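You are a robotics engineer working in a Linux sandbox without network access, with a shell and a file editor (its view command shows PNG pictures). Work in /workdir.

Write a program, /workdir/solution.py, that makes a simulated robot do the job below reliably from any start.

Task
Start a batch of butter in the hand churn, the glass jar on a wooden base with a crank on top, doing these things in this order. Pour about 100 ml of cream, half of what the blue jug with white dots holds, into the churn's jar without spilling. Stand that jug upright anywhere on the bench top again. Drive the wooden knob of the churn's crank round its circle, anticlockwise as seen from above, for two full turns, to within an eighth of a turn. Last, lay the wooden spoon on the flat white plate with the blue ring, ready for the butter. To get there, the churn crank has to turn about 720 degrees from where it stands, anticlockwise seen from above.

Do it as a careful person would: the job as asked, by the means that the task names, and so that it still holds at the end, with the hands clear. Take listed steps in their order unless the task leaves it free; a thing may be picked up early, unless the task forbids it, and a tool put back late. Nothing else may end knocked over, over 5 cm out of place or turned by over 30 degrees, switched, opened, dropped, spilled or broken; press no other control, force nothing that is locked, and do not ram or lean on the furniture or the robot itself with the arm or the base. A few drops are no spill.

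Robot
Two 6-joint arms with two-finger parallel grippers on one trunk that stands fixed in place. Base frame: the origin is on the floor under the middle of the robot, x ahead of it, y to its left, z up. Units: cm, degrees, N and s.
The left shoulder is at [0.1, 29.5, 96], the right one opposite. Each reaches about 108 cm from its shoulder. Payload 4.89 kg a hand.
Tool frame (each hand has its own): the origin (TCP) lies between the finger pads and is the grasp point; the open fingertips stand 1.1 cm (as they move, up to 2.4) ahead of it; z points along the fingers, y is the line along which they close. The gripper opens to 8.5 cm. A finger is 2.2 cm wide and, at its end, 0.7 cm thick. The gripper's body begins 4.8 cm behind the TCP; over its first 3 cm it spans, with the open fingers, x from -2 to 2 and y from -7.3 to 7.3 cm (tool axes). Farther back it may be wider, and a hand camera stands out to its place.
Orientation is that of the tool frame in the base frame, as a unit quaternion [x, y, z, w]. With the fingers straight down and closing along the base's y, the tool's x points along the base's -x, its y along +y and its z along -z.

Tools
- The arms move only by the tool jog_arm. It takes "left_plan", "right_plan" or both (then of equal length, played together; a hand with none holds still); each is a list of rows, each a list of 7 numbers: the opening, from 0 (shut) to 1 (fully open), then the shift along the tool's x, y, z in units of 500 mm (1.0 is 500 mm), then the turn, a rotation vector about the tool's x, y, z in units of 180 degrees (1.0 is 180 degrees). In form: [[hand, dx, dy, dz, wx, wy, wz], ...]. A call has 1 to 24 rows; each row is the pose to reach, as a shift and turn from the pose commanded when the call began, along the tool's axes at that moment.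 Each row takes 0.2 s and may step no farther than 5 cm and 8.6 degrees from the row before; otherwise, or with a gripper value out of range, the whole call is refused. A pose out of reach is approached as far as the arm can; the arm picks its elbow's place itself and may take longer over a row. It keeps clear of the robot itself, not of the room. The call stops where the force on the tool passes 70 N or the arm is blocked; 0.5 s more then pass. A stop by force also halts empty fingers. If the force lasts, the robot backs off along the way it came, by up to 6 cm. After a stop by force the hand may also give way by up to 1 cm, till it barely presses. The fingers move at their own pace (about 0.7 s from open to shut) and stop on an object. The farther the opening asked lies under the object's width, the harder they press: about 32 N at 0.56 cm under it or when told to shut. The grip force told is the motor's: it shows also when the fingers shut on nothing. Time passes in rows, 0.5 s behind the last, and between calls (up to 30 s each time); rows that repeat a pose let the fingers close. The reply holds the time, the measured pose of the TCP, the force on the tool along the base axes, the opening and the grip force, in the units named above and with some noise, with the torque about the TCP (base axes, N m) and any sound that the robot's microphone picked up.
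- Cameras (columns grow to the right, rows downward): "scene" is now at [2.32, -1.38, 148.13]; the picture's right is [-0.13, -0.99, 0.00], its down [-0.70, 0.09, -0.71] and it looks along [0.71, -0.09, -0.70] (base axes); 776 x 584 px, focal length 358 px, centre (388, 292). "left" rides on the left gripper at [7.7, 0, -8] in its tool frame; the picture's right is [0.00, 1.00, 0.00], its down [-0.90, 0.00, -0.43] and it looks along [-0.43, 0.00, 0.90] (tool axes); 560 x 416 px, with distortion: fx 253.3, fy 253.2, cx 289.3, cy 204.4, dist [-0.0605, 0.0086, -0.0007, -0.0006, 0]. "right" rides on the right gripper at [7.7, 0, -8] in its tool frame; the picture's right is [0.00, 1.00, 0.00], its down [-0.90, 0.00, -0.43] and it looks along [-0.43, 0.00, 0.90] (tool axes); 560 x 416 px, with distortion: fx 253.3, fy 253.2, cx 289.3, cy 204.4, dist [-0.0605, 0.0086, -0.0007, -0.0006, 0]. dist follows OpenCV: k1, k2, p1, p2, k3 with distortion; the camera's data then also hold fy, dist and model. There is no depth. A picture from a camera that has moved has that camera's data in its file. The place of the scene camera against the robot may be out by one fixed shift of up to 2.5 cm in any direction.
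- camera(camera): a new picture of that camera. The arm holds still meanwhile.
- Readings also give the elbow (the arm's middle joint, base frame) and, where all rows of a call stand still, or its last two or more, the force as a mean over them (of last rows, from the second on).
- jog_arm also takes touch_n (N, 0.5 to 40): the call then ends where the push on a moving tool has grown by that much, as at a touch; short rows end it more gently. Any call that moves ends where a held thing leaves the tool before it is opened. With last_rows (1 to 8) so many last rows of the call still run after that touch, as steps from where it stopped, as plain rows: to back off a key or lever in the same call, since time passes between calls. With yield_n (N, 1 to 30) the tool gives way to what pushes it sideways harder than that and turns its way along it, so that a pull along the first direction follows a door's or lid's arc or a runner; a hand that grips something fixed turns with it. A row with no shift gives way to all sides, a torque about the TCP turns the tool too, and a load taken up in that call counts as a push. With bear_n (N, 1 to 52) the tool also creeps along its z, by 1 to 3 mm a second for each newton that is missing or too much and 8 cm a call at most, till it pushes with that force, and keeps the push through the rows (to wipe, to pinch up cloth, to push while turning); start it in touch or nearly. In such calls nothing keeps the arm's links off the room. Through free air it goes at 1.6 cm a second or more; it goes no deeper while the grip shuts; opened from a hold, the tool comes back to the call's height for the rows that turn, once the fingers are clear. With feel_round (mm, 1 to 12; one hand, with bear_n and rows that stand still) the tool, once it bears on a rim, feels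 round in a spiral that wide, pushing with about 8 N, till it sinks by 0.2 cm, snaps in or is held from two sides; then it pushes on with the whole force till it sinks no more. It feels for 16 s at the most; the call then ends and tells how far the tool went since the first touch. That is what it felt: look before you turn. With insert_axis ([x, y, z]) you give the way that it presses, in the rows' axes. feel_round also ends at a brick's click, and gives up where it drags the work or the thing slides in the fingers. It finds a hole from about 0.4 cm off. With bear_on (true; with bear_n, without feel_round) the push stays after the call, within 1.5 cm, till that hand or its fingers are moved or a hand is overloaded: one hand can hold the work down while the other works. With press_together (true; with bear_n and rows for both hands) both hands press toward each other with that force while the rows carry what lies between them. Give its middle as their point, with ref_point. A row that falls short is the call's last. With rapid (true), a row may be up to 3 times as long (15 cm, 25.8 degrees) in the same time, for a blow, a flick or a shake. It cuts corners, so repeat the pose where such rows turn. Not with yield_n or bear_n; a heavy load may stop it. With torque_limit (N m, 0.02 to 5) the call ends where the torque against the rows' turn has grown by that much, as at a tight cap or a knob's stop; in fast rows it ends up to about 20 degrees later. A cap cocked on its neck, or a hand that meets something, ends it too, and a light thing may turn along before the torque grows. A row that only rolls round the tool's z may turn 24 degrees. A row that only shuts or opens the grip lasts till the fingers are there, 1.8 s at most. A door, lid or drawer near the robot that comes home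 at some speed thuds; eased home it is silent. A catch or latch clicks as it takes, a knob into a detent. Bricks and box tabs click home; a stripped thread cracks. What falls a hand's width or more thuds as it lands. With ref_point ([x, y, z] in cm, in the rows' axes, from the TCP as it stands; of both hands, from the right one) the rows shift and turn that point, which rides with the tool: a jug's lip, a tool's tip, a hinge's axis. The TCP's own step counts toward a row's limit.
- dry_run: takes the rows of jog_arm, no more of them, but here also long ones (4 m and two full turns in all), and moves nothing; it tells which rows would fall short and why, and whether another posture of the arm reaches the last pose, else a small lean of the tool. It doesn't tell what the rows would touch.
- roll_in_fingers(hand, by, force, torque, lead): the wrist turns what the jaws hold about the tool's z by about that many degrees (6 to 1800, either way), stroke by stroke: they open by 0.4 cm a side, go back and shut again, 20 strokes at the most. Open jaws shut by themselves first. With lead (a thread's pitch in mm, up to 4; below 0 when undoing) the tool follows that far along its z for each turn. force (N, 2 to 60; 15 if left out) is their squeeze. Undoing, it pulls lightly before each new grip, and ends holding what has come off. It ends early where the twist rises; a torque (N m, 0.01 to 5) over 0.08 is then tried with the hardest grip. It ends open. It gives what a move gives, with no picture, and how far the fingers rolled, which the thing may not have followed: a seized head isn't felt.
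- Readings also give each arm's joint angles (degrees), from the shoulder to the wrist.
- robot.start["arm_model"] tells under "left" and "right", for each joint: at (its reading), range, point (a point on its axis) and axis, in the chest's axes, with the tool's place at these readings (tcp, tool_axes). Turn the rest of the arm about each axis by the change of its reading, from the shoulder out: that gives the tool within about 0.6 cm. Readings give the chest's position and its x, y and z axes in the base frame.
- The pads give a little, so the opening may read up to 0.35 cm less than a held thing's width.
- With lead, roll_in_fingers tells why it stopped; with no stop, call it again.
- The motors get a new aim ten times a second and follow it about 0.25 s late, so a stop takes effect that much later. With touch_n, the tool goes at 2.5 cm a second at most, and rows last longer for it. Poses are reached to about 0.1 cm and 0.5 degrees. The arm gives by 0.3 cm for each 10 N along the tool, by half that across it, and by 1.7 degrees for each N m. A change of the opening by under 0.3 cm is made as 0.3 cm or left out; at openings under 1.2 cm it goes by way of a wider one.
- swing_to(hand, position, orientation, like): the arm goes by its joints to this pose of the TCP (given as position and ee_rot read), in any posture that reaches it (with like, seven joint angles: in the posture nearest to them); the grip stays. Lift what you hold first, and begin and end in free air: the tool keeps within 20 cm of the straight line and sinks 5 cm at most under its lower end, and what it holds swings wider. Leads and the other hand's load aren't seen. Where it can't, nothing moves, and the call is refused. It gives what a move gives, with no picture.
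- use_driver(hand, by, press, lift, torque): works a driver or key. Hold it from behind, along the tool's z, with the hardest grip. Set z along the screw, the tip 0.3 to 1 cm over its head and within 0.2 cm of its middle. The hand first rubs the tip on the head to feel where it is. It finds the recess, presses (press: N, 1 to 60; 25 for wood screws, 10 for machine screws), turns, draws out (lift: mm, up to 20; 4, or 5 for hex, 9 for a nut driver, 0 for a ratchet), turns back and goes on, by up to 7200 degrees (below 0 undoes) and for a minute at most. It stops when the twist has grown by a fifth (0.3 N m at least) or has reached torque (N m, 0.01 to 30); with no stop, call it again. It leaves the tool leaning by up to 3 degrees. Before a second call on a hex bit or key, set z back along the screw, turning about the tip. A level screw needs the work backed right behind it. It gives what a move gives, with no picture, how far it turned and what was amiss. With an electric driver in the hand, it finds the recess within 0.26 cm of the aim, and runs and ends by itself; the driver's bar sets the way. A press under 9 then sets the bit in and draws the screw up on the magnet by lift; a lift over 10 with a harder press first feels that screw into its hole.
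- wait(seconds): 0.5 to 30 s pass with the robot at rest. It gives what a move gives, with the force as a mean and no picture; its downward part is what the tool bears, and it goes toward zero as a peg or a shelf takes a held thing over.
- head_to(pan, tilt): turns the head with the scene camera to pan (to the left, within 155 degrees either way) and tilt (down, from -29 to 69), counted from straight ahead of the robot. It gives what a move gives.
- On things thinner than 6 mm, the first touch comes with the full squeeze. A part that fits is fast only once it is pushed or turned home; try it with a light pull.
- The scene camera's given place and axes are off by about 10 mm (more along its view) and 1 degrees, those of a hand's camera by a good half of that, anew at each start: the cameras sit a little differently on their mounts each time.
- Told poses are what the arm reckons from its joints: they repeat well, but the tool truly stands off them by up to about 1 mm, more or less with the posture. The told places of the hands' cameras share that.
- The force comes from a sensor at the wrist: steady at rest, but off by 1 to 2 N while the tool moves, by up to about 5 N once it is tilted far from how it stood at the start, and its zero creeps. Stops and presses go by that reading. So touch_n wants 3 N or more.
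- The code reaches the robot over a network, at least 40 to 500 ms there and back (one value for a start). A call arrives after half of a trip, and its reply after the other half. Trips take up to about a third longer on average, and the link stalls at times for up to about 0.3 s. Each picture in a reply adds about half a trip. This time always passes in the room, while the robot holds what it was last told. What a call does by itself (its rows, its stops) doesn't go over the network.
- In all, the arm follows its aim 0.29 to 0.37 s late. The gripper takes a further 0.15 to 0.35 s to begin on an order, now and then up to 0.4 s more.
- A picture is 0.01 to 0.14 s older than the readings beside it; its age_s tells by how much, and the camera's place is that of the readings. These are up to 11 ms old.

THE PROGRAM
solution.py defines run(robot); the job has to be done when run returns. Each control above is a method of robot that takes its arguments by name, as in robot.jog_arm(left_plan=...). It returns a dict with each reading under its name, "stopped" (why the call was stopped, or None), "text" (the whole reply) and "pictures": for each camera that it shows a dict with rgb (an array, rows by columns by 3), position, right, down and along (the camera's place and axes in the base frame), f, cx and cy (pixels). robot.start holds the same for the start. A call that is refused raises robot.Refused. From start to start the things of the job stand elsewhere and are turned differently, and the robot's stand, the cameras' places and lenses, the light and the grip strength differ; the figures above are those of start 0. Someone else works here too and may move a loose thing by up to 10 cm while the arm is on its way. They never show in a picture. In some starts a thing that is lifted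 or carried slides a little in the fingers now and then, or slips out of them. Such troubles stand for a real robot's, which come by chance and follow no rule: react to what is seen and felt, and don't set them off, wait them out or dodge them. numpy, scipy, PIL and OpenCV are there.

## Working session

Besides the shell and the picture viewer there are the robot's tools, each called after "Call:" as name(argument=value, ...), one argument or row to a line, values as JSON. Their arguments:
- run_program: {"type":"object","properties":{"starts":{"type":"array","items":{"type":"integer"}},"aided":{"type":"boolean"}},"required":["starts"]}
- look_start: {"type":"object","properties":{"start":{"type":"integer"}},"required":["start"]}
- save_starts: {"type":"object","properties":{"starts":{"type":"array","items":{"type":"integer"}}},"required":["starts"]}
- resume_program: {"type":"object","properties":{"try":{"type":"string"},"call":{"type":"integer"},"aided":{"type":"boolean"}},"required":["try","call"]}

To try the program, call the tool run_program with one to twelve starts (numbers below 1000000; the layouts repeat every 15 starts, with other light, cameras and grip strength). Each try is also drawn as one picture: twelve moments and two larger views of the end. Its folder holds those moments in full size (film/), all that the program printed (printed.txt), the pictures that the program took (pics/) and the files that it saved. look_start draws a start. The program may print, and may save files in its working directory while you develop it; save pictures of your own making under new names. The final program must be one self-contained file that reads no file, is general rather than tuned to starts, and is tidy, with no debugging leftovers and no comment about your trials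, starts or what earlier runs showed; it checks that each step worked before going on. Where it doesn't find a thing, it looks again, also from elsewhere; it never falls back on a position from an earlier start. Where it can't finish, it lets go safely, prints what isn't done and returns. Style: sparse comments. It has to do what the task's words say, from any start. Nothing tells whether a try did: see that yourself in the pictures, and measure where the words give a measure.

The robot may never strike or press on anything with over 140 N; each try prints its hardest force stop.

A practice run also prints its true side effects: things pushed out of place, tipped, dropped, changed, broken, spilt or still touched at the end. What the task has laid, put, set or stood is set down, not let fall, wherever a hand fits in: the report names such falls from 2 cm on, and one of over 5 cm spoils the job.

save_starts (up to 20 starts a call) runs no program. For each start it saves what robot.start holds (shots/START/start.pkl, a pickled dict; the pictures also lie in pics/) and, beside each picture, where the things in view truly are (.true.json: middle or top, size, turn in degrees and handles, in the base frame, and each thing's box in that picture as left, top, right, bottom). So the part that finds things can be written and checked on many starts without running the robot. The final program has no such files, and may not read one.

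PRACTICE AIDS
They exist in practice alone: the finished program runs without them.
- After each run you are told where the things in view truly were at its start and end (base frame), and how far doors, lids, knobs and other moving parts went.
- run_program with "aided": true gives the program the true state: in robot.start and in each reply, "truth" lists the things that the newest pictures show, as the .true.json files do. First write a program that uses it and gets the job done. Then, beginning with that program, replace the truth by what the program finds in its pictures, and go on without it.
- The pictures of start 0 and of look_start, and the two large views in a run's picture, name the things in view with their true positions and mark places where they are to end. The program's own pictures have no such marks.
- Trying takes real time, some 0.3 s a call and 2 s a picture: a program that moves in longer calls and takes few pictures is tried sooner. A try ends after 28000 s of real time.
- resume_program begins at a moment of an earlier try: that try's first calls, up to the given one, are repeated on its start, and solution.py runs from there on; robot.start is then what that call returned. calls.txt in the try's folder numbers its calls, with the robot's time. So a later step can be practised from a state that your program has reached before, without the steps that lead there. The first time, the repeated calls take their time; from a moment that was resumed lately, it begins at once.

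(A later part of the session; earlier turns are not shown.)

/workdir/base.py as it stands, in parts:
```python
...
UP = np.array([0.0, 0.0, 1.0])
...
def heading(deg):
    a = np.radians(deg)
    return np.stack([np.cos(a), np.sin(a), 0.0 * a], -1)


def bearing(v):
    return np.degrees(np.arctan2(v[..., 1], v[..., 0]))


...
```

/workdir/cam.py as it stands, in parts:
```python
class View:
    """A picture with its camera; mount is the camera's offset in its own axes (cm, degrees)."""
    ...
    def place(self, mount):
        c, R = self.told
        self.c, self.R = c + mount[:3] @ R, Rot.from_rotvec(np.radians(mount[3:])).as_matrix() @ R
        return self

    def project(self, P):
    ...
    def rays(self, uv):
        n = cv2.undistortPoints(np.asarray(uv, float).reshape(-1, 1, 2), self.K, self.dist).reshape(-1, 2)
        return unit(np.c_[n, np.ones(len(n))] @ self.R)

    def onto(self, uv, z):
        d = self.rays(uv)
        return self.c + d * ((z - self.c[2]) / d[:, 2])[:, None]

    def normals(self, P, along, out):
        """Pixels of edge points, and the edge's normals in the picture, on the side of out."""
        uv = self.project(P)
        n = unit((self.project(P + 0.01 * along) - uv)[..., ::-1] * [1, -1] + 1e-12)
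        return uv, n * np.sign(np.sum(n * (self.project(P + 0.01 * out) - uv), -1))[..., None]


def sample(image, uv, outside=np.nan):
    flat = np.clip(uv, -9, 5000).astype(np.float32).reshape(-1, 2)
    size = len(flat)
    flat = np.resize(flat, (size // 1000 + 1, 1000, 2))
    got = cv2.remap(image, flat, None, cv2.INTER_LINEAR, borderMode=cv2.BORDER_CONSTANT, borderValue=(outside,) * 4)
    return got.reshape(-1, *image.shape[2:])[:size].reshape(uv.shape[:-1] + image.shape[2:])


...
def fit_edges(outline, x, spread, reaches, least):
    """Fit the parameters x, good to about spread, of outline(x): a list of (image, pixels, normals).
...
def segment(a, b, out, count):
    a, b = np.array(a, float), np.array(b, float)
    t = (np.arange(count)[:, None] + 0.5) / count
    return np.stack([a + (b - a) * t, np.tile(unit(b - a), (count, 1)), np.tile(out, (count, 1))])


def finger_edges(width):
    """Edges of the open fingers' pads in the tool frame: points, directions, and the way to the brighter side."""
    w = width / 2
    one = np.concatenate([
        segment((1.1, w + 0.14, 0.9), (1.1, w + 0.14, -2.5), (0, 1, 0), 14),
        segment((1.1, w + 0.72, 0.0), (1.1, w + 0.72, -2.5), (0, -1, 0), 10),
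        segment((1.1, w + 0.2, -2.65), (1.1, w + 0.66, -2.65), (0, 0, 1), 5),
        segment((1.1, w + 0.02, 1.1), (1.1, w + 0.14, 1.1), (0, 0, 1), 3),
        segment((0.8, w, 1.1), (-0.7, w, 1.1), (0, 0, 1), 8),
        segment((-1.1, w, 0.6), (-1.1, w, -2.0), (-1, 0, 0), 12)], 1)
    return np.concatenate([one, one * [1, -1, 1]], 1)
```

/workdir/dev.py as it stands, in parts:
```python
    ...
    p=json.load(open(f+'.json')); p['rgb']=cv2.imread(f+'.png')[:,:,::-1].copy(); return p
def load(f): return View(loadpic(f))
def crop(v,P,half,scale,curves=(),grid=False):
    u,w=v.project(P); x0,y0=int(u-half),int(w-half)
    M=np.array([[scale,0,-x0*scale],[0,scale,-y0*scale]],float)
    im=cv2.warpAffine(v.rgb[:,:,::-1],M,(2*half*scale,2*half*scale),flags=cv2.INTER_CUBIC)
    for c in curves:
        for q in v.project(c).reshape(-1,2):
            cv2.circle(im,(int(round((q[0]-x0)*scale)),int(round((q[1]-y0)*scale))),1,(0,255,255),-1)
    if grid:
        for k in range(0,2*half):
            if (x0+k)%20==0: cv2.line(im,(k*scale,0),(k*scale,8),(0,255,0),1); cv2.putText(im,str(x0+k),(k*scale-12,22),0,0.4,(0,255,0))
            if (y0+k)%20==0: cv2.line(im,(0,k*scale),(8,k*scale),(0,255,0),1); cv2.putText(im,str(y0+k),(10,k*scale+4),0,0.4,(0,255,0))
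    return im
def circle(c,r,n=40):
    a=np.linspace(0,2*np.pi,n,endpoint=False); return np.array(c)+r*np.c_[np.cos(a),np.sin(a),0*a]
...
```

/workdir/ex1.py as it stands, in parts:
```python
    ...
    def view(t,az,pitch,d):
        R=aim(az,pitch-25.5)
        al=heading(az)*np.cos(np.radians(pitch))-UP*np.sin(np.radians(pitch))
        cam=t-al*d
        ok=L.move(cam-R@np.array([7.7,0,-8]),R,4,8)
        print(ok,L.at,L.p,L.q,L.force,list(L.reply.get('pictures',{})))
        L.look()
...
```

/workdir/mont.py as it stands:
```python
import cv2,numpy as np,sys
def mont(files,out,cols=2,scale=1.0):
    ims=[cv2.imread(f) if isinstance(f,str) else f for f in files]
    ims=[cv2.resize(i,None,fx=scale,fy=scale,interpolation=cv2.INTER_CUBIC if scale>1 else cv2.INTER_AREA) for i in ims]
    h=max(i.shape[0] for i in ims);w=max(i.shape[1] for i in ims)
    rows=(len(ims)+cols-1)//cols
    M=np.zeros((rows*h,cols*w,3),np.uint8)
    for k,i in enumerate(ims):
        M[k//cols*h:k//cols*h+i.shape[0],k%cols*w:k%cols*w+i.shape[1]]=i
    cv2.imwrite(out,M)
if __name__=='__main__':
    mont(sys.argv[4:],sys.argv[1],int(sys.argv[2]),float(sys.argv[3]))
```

```bash
cd /workdir && sed -i 's/im=cv2.warpAffine(v.rgb\[:,:,::-1\]/im=cv2.warpAffine(v.raw[:,:,::-1]/; s/^def load(f): return View(loadpic(f))/def load(f):\n    p=loadpic(f); v=View(p); v.raw=p["rgb"]; return v/' dev.py && cat > t.py <<'E'
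from dev import *
at=np.array([78.8,29,80])-2.6*heading(155)
ims=[]
for n in ('004','006','090','088'):
    v=load(f'runs/005_start0/pics/{n}_left')
    ims.append(crop(v,at+UP*6,70,5,grid=True))
mont(ims,'v/a.png',2)
E
python t.py; ls runs/005_start0/pics | tail -12
```

```text
063_left.json
063_left.png
068_left.json
068_left.png
078_scene.json
078_scene.png
088_left.json
088_left.png
090_left.json
090_left.png
092_left.json
092_left.png
```

View /workdir/v/a.png

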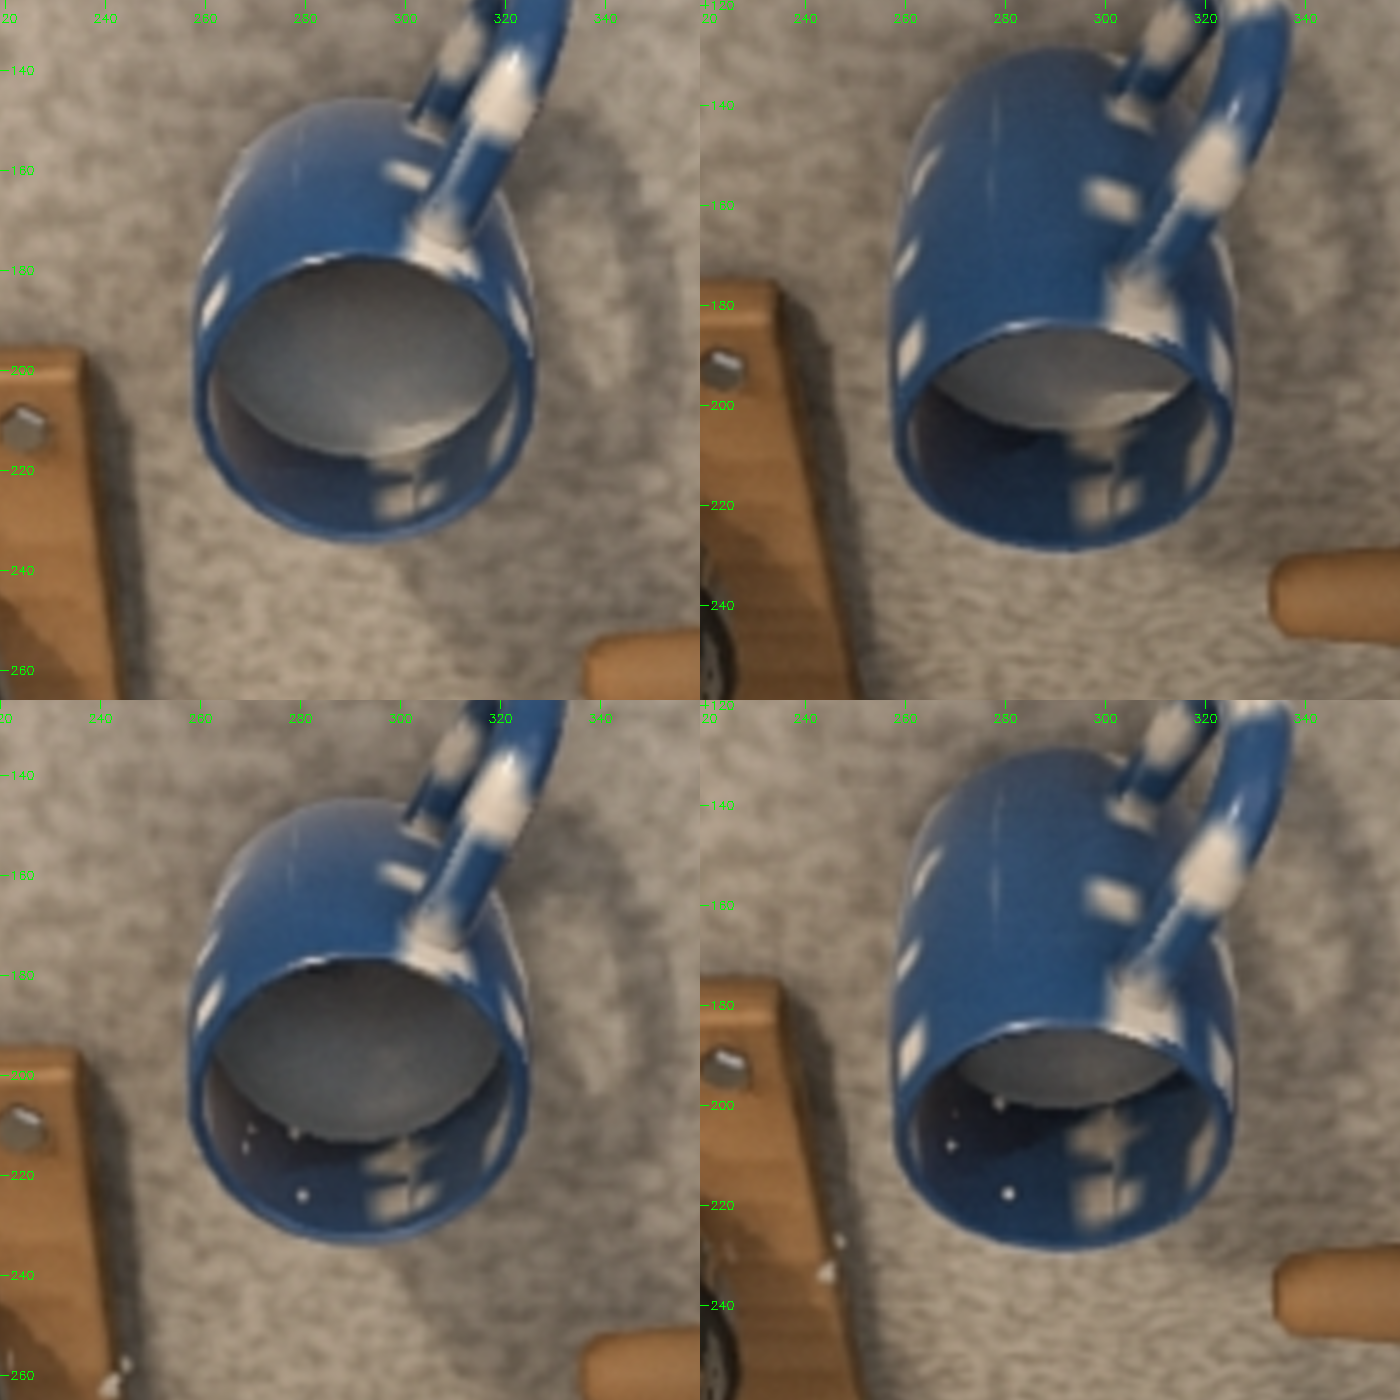

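```bash
cd /workdir && python - <<'E'
s=open('cam.py').read()
i=s.index('def finger_edges')
s=s[:i]+'''def finger_edges(width):
    """Edges of the fingers' pads in the tool frame: points, directions, and the way to the brighter side."""
    w = width / 2
    one = np.concatenate([
        segment((1.23, w + 0.06, -0.4), (1.23, w + 0.06, -3.1), (0, 1, 0), 12),
        segment((1.21, w + 0.6, 0.5), (1.21, w + 0.6, -1.8), (0, -1, 0), 10),
        segment((1.09, w + 0.07, 0.86), (1.09, w + 0.19, 0.86), (0, 0, 1), 4),
        segment((0.61, w - 0.05, 1.04), (-0.69, w - 0.05, 1.04), (0, 0, 1), 8),
        segment((-0.95, w - 0.05, 0.9), (-0.95, w - 0.05, -1.5), (-1, 0, 0), 12)], 1)
    return np.concatenate([one, one * [1, -1, 1]], 1)


def find_mount(view, p, R, width):
    """How a hand's camera sits on its mount, from where it sees the open fingers; and how well they fit."""
    P, along, out = finger_edges(width) @ R.T
    P += p
    uv, n = view.place(np.zeros(6)).normals(P, along, out)
    steps = np.arange(-1.5, 1.51, 0.1)
    shifts = np.stack(np.meshgrid(steps, steps, np.arange(-2.1, 2.11, 0.3)), -1).reshape(-1, 3)
    at = view.project(P - (shifts @ view.R)[:, None])
    score = np.clip(sample(view.light, at + 2 * n, 0) - sample(view.light, at - 2 * n, 0), -0.4, 0.4).mean(1)
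    return fit_edges(lambda x: [(view.light, *view.place(x).normals(P, along, out))],
                     np.r_[shifts[score.argmax()], 0, 0, 0], np.array([1, 1, 1, 0.2, 0.2, 0.3]), (5, 2, 2), 0.1)
'''
open('cam.py','w').write(s)
E
cat > t.py <<'E'
from dev import *
import time
M={}
t=time.time()
for s in range(60):
    d=pickle.load(open(f'shots/{s}/start.pkl','rb'))
    for c in ('left','right'):
        x,q=find_mount(View(d['pictures'][c]),np.array(d[c+'_position']),Rot.from_quat(d[c+'_ee_rot']).as_matrix(),d[c+'_grip_width'])
        M[s,c]=(x,q)
print(time.time()-t)
X=np.array([m[0] for m in M.values()]);Q=np.array([m[1] for m in M.values()])
print(X.mean(0),X.std(0),np.sort(Q)[:10],np.median(Q)); print(M[0,'left'],M[0,'right'])
pickle.dump(M,open('mounts.pkl','wb'))
E
python t.py; python mont.py v/a.png 2 1.4 shots/0/pics/000_left.png shots/0/pics/000_right.png shots/7/pics/000_left.png shots/7/pics/000_right.png
```

```text
16.751575469970703
[-0.02  0.01  0.05  0.14 -0.15  0.03] [0.3  0.36 0.56 0.35 0.31 0.3 ] [0.48 0.79 0.8  0.85 0.86 0.86 0.87 0.87 0.87 0.87] 0.9021739130434783
(array([-0.05,  0.09, -0.34,  0.13,  0.09,  0.05]), np.float64(0.8804347826086957)) (array([ 0.14,  0.17,  0.78, -0.04, -0.68, -0.37]), np.float64(0.8913043478260869))
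```

View /workdir/v/a.png

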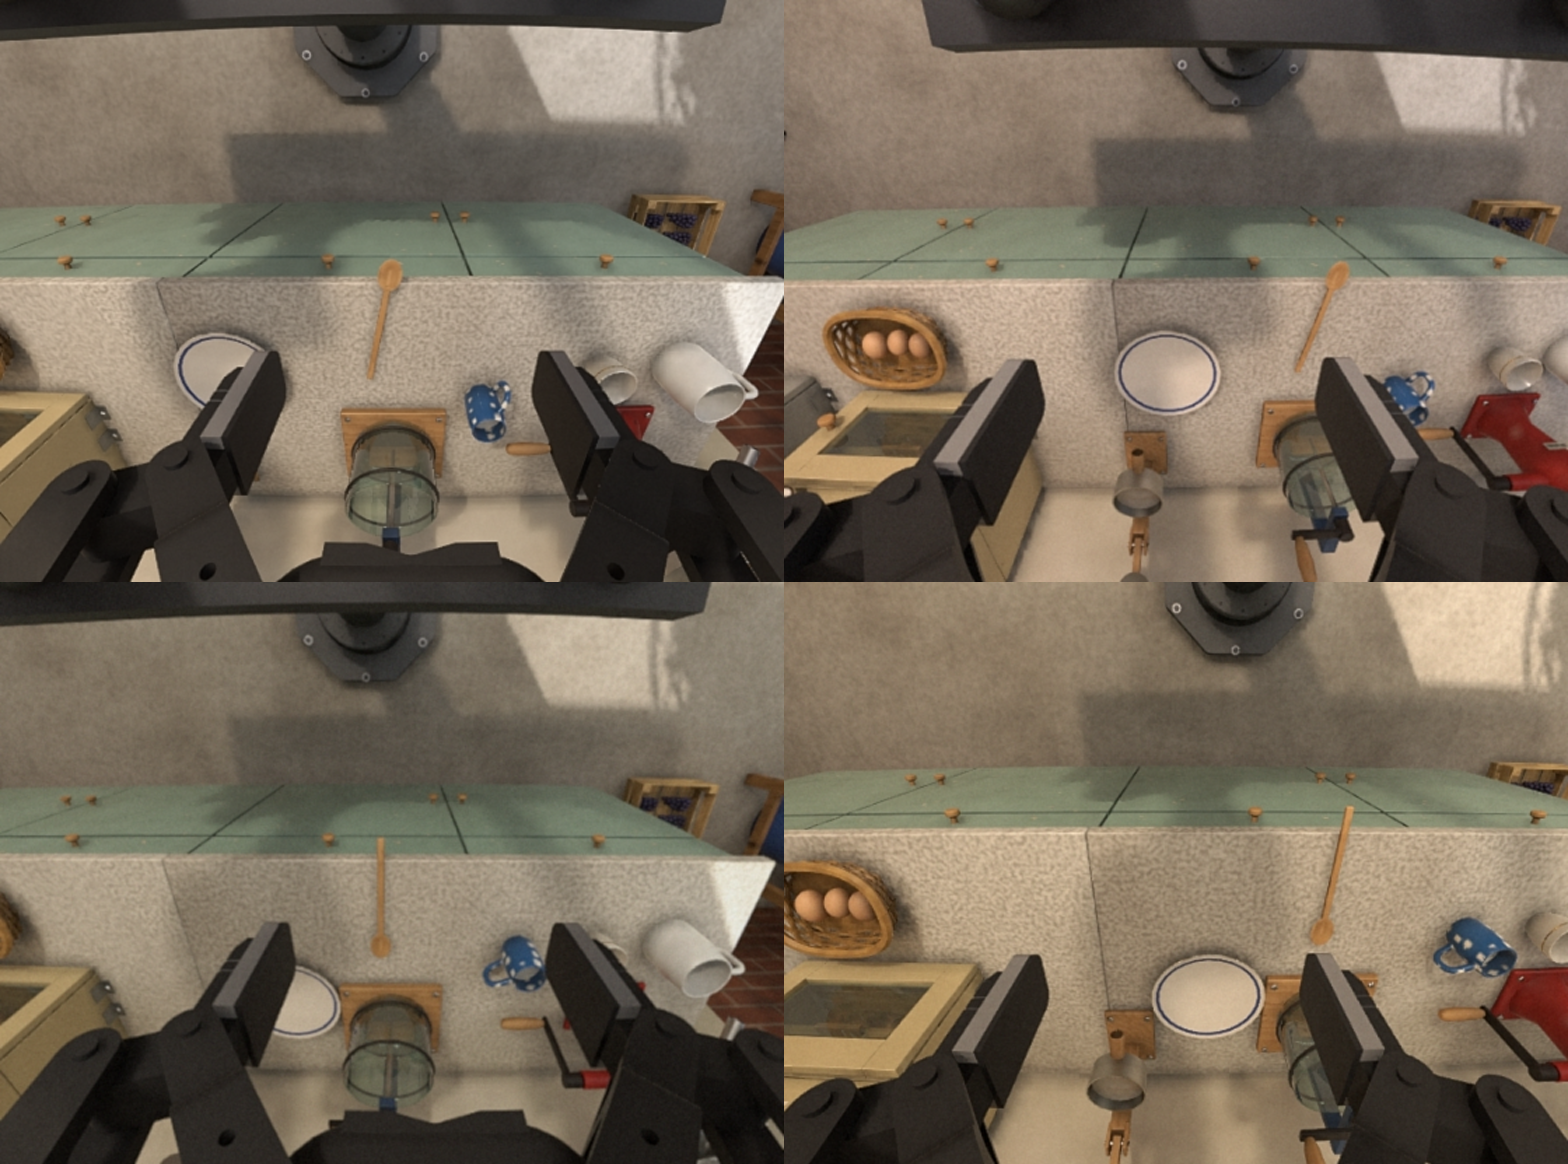

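```bash
cd /workdir && cat > t.py <<'E'
from dev import *
M=pickle.load(open('mounts.pkl','rb'))
at=np.array([78.8,29,80])-2.6*heading(155)
vs=[load(f'runs/005_start0/pics/{n}_left').place(M[0,'left'][0]) for n in ('004','006','090','088')]
def outl(x):
    out=[]
    rr,ri,rm,rf=x[5:9]
    pf=np.polyfit([0.8,4.5,9],[rf,rm,rr],2)
    for k,v in enumerate(vs):
        a=np.array([*x[:2],80+x[4]]) if k<2 else np.array([*x[2:4],80+x[4]])
        D=v.c-a; b=bearing(D); d=np.hypot(*D[:2])
        z=np.linspace(0.8,8.8,25); r=np.polyval(pf,z); s=np.polyval(np.polyder(pf),z)
        c=(r-s*(z-D[2]))/d; ok=np.abs(c)<1
        for sg in (-1,1):
            h=heading(b+sg*np.degrees(np.arccos(np.clip(c,-1,1))))
            P=a+h*r[:,None]+UP*z[:,None]; n=h-UP*s[:,None]
            out.append((v.red,*v.normals(P,np.cross(n,P-v.c),n)))
        h=heading(b+180+np.linspace(-70,70,20)); out.append((v.red,*v.normals(a+h*rr+UP*9,np.cross(UP,h),h)))
        h=heading(b+np.linspace(-55,55,20)); out.append((v.red,*v.normals(a+h*ri+UP*9,np.cross(UP,h),-h)))
        lv=x[9+k//2]
        h=heading(b+180+np.linspace(-40,40,20)); out.append((v.light,*v.normals(a+h*(np.polyval(pf,lv)-(rr-ri))+UP*lv,np.cross(UP,h),-h)))
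    return out
x0=np.r_[at[:2],at[:2],0,3.15,2.9,3.4,3.0,6.6,5.9]
x,q=fit_edges(outl,x0,np.array([1,1,1,1,.5,.3,.3,.3,.5,1,1]),(6,3,2,2),0.08)
print(x,q,at)
ims=[]
O=outl(x)
for k,v in enumerate(vs):
    im=crop(v,at+UP*6,70,5); u,w=v.project(at+UP*6); x0,y0=int(u-70),int(w-70)
    for o in O[5*k:5*k+5]:
        for p in o[1]: cv2.circle(im,(int(round((p[0]-x0)*5)),int(round((p[1]-y0)*5))),1,(0,255,255),-1)
    ims.append(im)
mont(ims,'v/a.png',2)
E
python t.py
```

```text
[80.95 27.99 80.99 27.95 -0.08  3.07  2.82  3.39  2.89  5.63  4.87] 0.7727272727272727 [81.16 27.9  80.  ]
```

View /workdir/v/a.png

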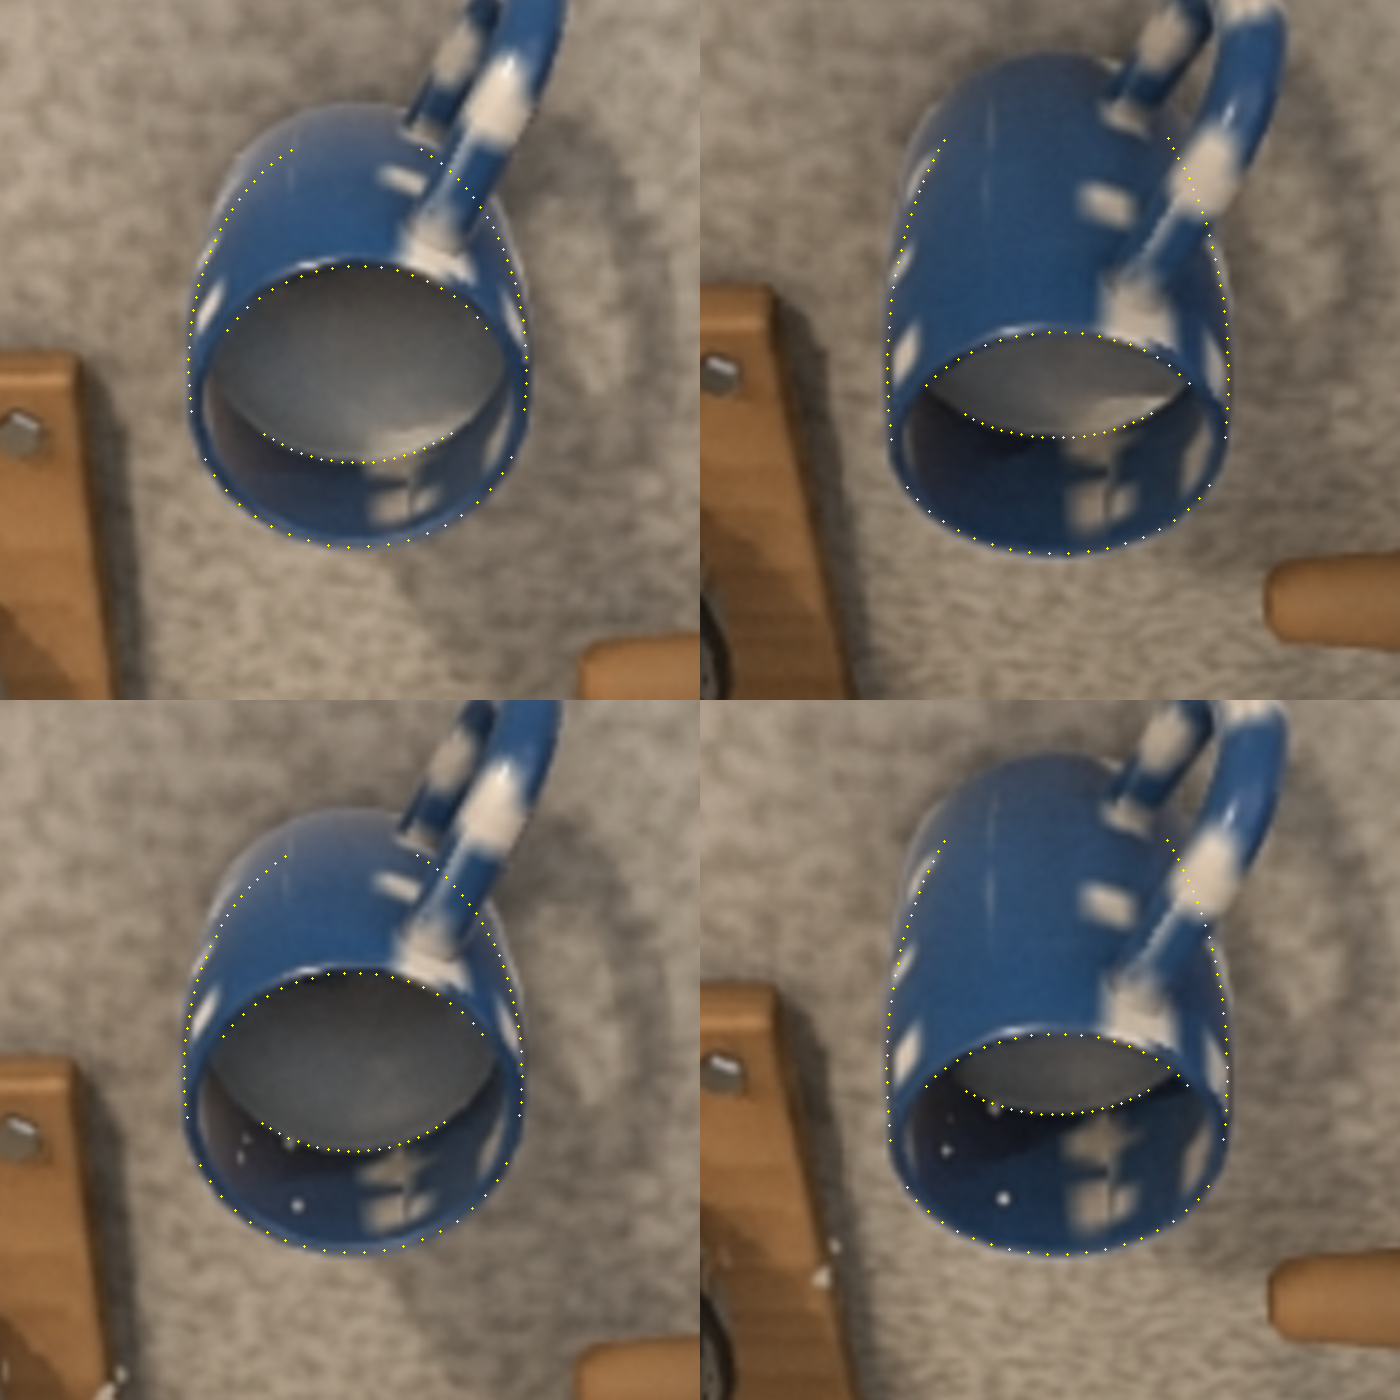

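```bash
cd /workdir && python mont.py v/a.png 1 2.4 runs/005_start0/pics/092_left.png; ls runs/003_start0/pics runs/004_start0/pics runs/002_start0/pics | grep png | tr '\n' ' '; python - <<'E'
import pickle
d=pickle.load(open('/workdir/shots/0/start.pkl','rb'))
print(d['arm_model']['left']['range'],d['arm_model']['right']['range'])
E
```

```text
000_left.png 000_right.png 000_scene.png 002_left.png 000_left.png 000_right.png 000_scene.png 002_left.png 005_left.png 007_left.png 009_left.png 012_left.png 014_left.png 016_left.png 019_left.png 021_left.png 000_left.png 000_right.png 000_scene.png 004_right.png 005_scene.png 007_right.png 008_scene.png 010_right.png 011_scene.png 013_right.png 014_scene.png 016_right.png 017_scene.png 021_left.png 023_left.png 025_left.png 028_left.png 030_left.png 034_right.png 036_right.png [[-170.0, 170.0], [-95.0, 112.0], [0.0, 0.0], [2.0, 164.0], [-66.0, 273.0], [-170.0, 170.0], [-175.0, 175.0]] [[-170.0, 170.0], [-95.0, 112.0], [0.0, 0.0], [2.0, 164.0], [-66.0, 273.0], [-170.0, 170.0], [-175.0, 175.0]]
```

View /workdir/v/a.png

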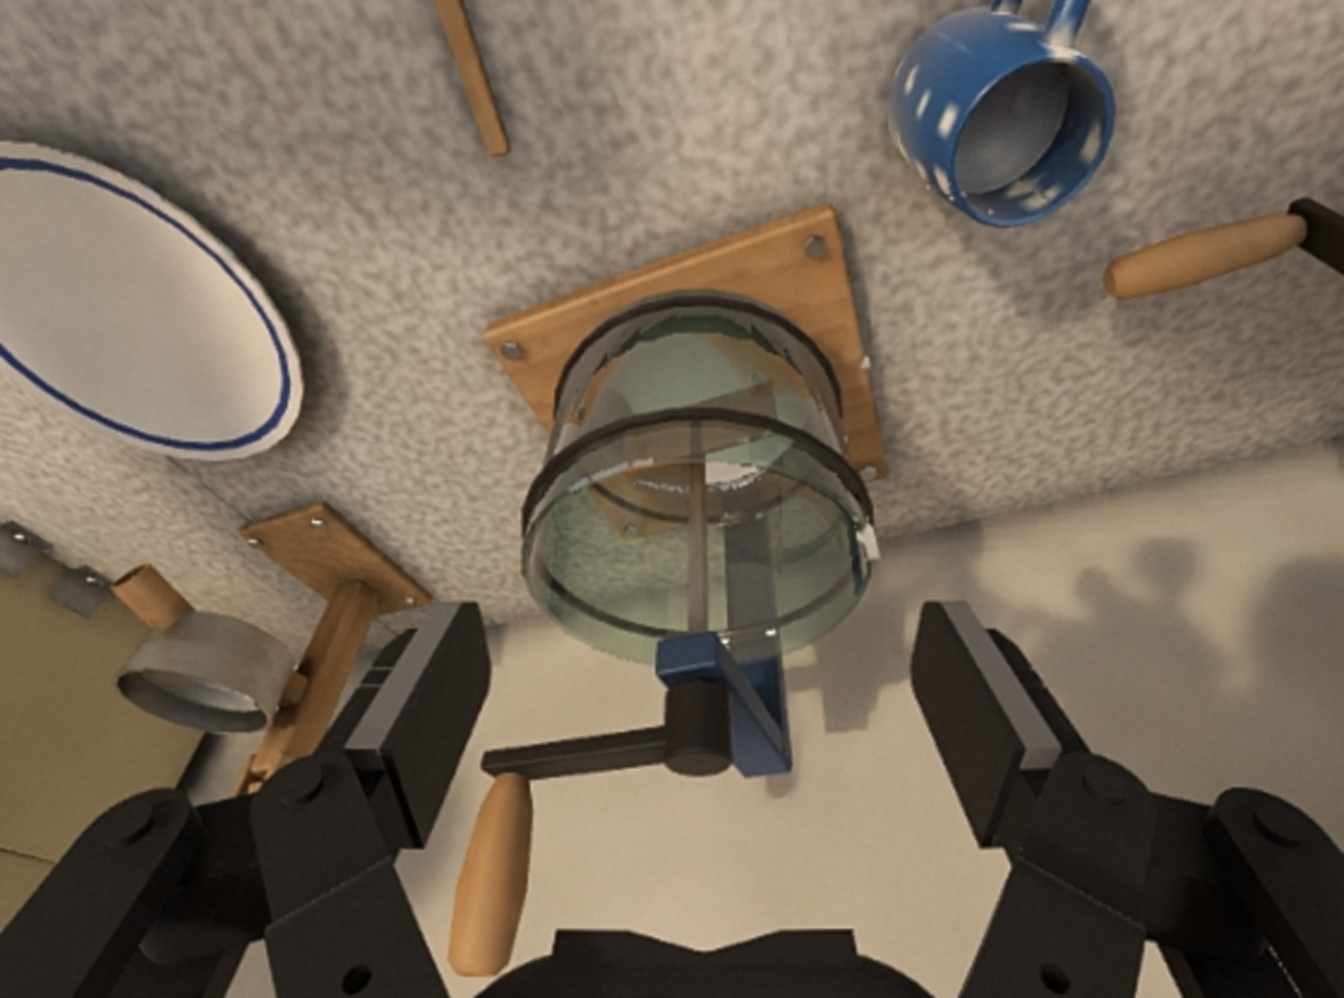

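```bash
cd /workdir && cat > t.py <<'E'
from dev import *
M=pickle.load(open('mounts.pkl','rb'))
foot=np.array([93,10,80.])
v=load('runs/005_start0/pics/092_left').place(M[0,'left'][0])
print(v.c-foot)
def onr(uv,r):
    d=v.rays([np.array(uv)/2.4-0.3])[0]; o=v.c-foot
    a=d[:2]@d[:2]; b=o[:2]@d[:2]; c=o[:2]@o[:2]-r*r
    t=(-b-np.sqrt(b*b-a*c))/a
    return o+t*d
for uv in [(700,291),(700,305),(700,408),(700,421)]: print(uv,onr(uv,8.6))
for uv,z in [((487,328),0),((830,204),0),((490,338),1.8),((833,215),1.8),((886,470),1.8),((550,425),1.8)]: print(uv,v.onto([np.array(uv)/2.4-0.3],80+z)[0]-foot)
def rev(a,z,r):
    D=v.c-a; b=bearing(D); d=np.hypot(*D[:2]); s=np.gradient(r,z)
    c=np.clip((r-s*(z-D[2]))/d,-1,1)
    return np.concatenate([a+heading(b+sg*np.degrees(np.arccos(c)))*r[:,None]+UP*z[:,None] for sg in (-1,1)])
z=np.linspace(25.2,32.2,15)
cur=[rev(foot+[0,-8.5,0],z,1.3-0.5*((z-29)/3.5)**2),rev(foot,np.linspace(22.3,25.4,8),np.full(8,1.4)),circle(foot+UP*25.4,1.4,20),circle(foot+UP*16.8,8.5,60),circle(foot+UP*14.5,8.6,60),circle(foot+UP*4,8.6,60)]
cv2.imwrite('v/a.png',crop(v,foot+UP*15,170,4,cur))
E
python t.py
```

```text
[-22.66   8.2   34.32]
(700, 291) [-8.03  3.07  3.75]
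(700, 305) [-8.03  3.07  5.3 ]
(700, 408) [-8.04  3.04 14.06]
(700, 421) [-8.05  3.04 14.92]
(487, 328) [ -8.55 -11.13   0.  ]
(830, 204) [-8.69 10.9   0.  ]
(490, 338) [ -8.64 -10.33   1.8 ]
(833, 215) [-8.81 10.8   1.8 ]
(886, 470) [10.81 10.91  1.8 ]
(550, 425) [ -1.35 -10.26   1.8 ]
```

View /workdir/v/a.png

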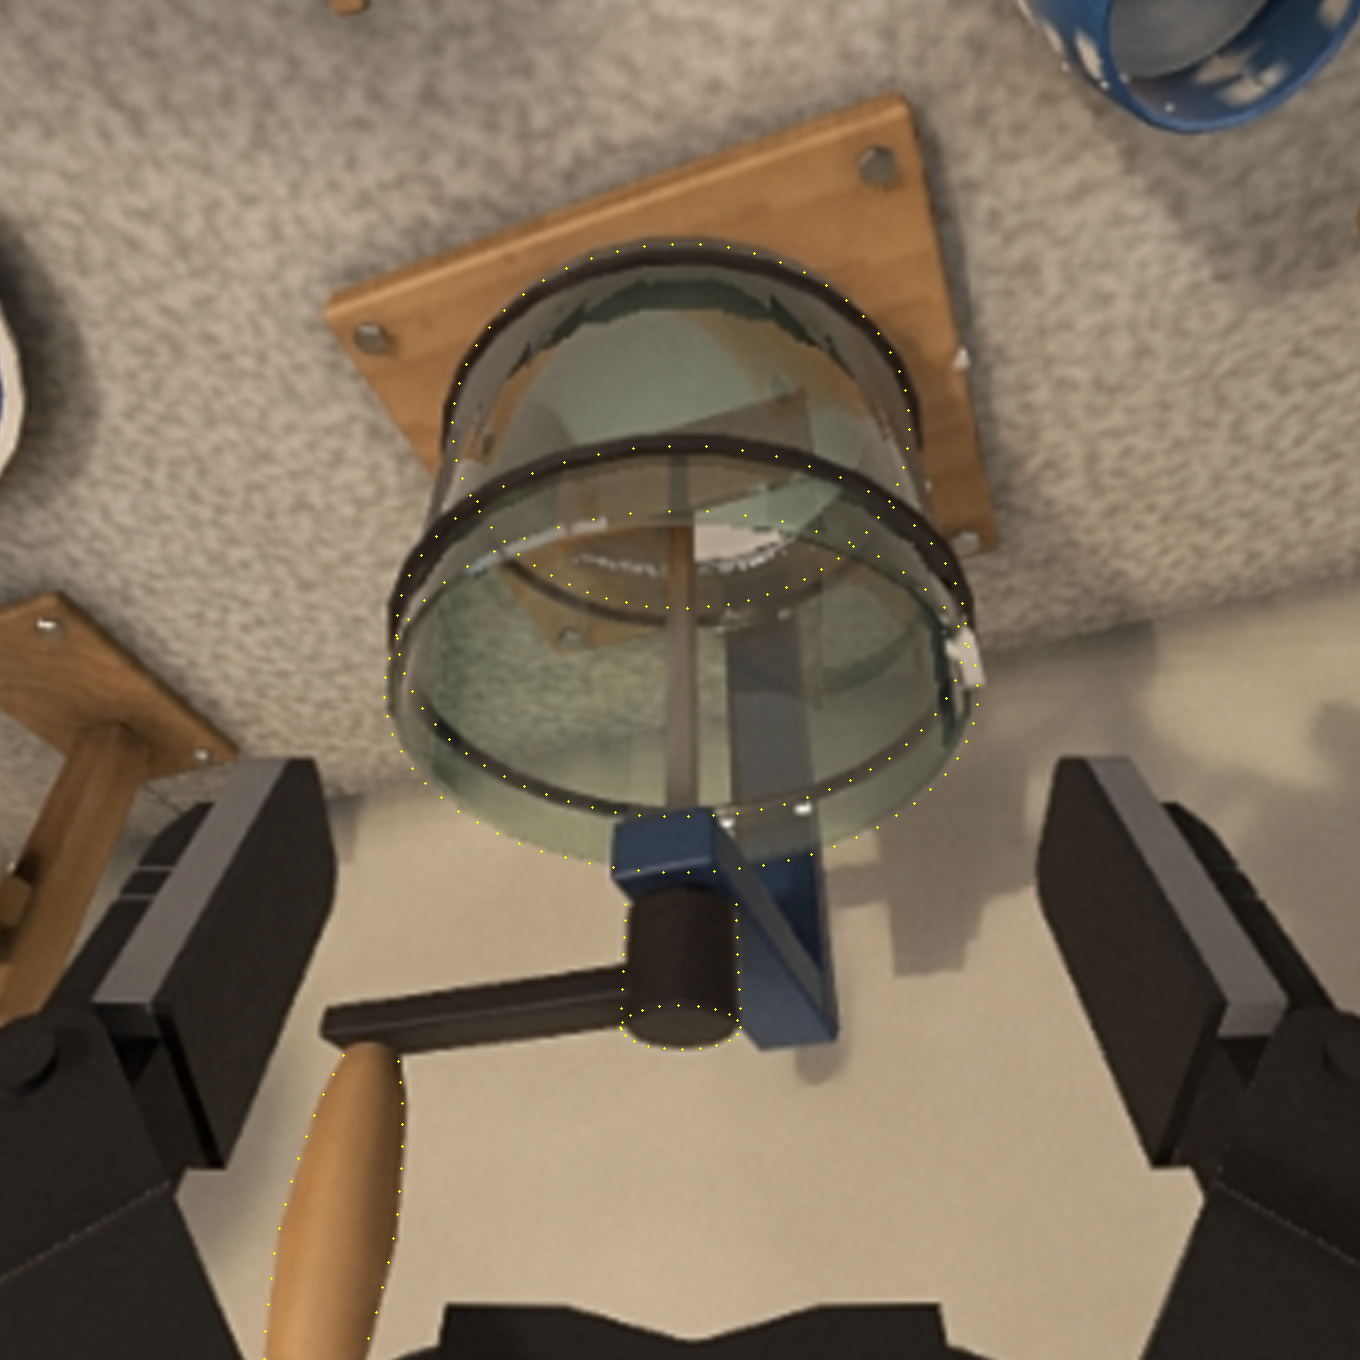

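```bash
cd /workdir && ls runs/005_start0/pics | grep left.png | tr '\n' ' '; P=runs/005_start0/pics; python mont.py v/a.png 2 1.4 $P/008_left.png $P/015_left.png $P/026_left.png $P/063_left.png; cat runs/005_start0/calls.txt | cut -c1-150 | head -30
```

```text
000_left.png 004_left.png 006_left.png 008_left.png 015_left.png 017_left.png 026_left.png 031_left.png 036_left.png 039_left.png 042_left.png 045_left.png 048_left.png 051_left.png 054_left.png 057_left.png 060_left.png 063_left.png 068_left.png 088_left.png 090_left.png 092_left.png 1 2.4 s jog_arm
2 6.3 s jog_arm
3 6.4 s camera
4 7.8 s jog_arm
5 7.8 s camera
6 9.0 s jog_arm
7 9.1 s camera
8 10.9 s jog_arm
9 19.4 s wait
10 28.0 s wait
11 29.4 s jog_arm
12 29.4 s camera
13 31.9 s jog_arm
14 31.9 s camera
15 33.7 s jog_arm
16 42.3 s wait
17 50.9 s wait
18 59.5 s wait
19 59.5 s camera
20 59.6 s camera
21 62.6 s jog_arm
22 66.2 s jog_arm
23 66.2 s camera
24 66.4 s camera
25 75.0 s wait
26 77.5 s jog_arm
27 77.6 s camera
28 77.7 s camera
29 80.1 s jog_arm
30 80.2 s camera
```

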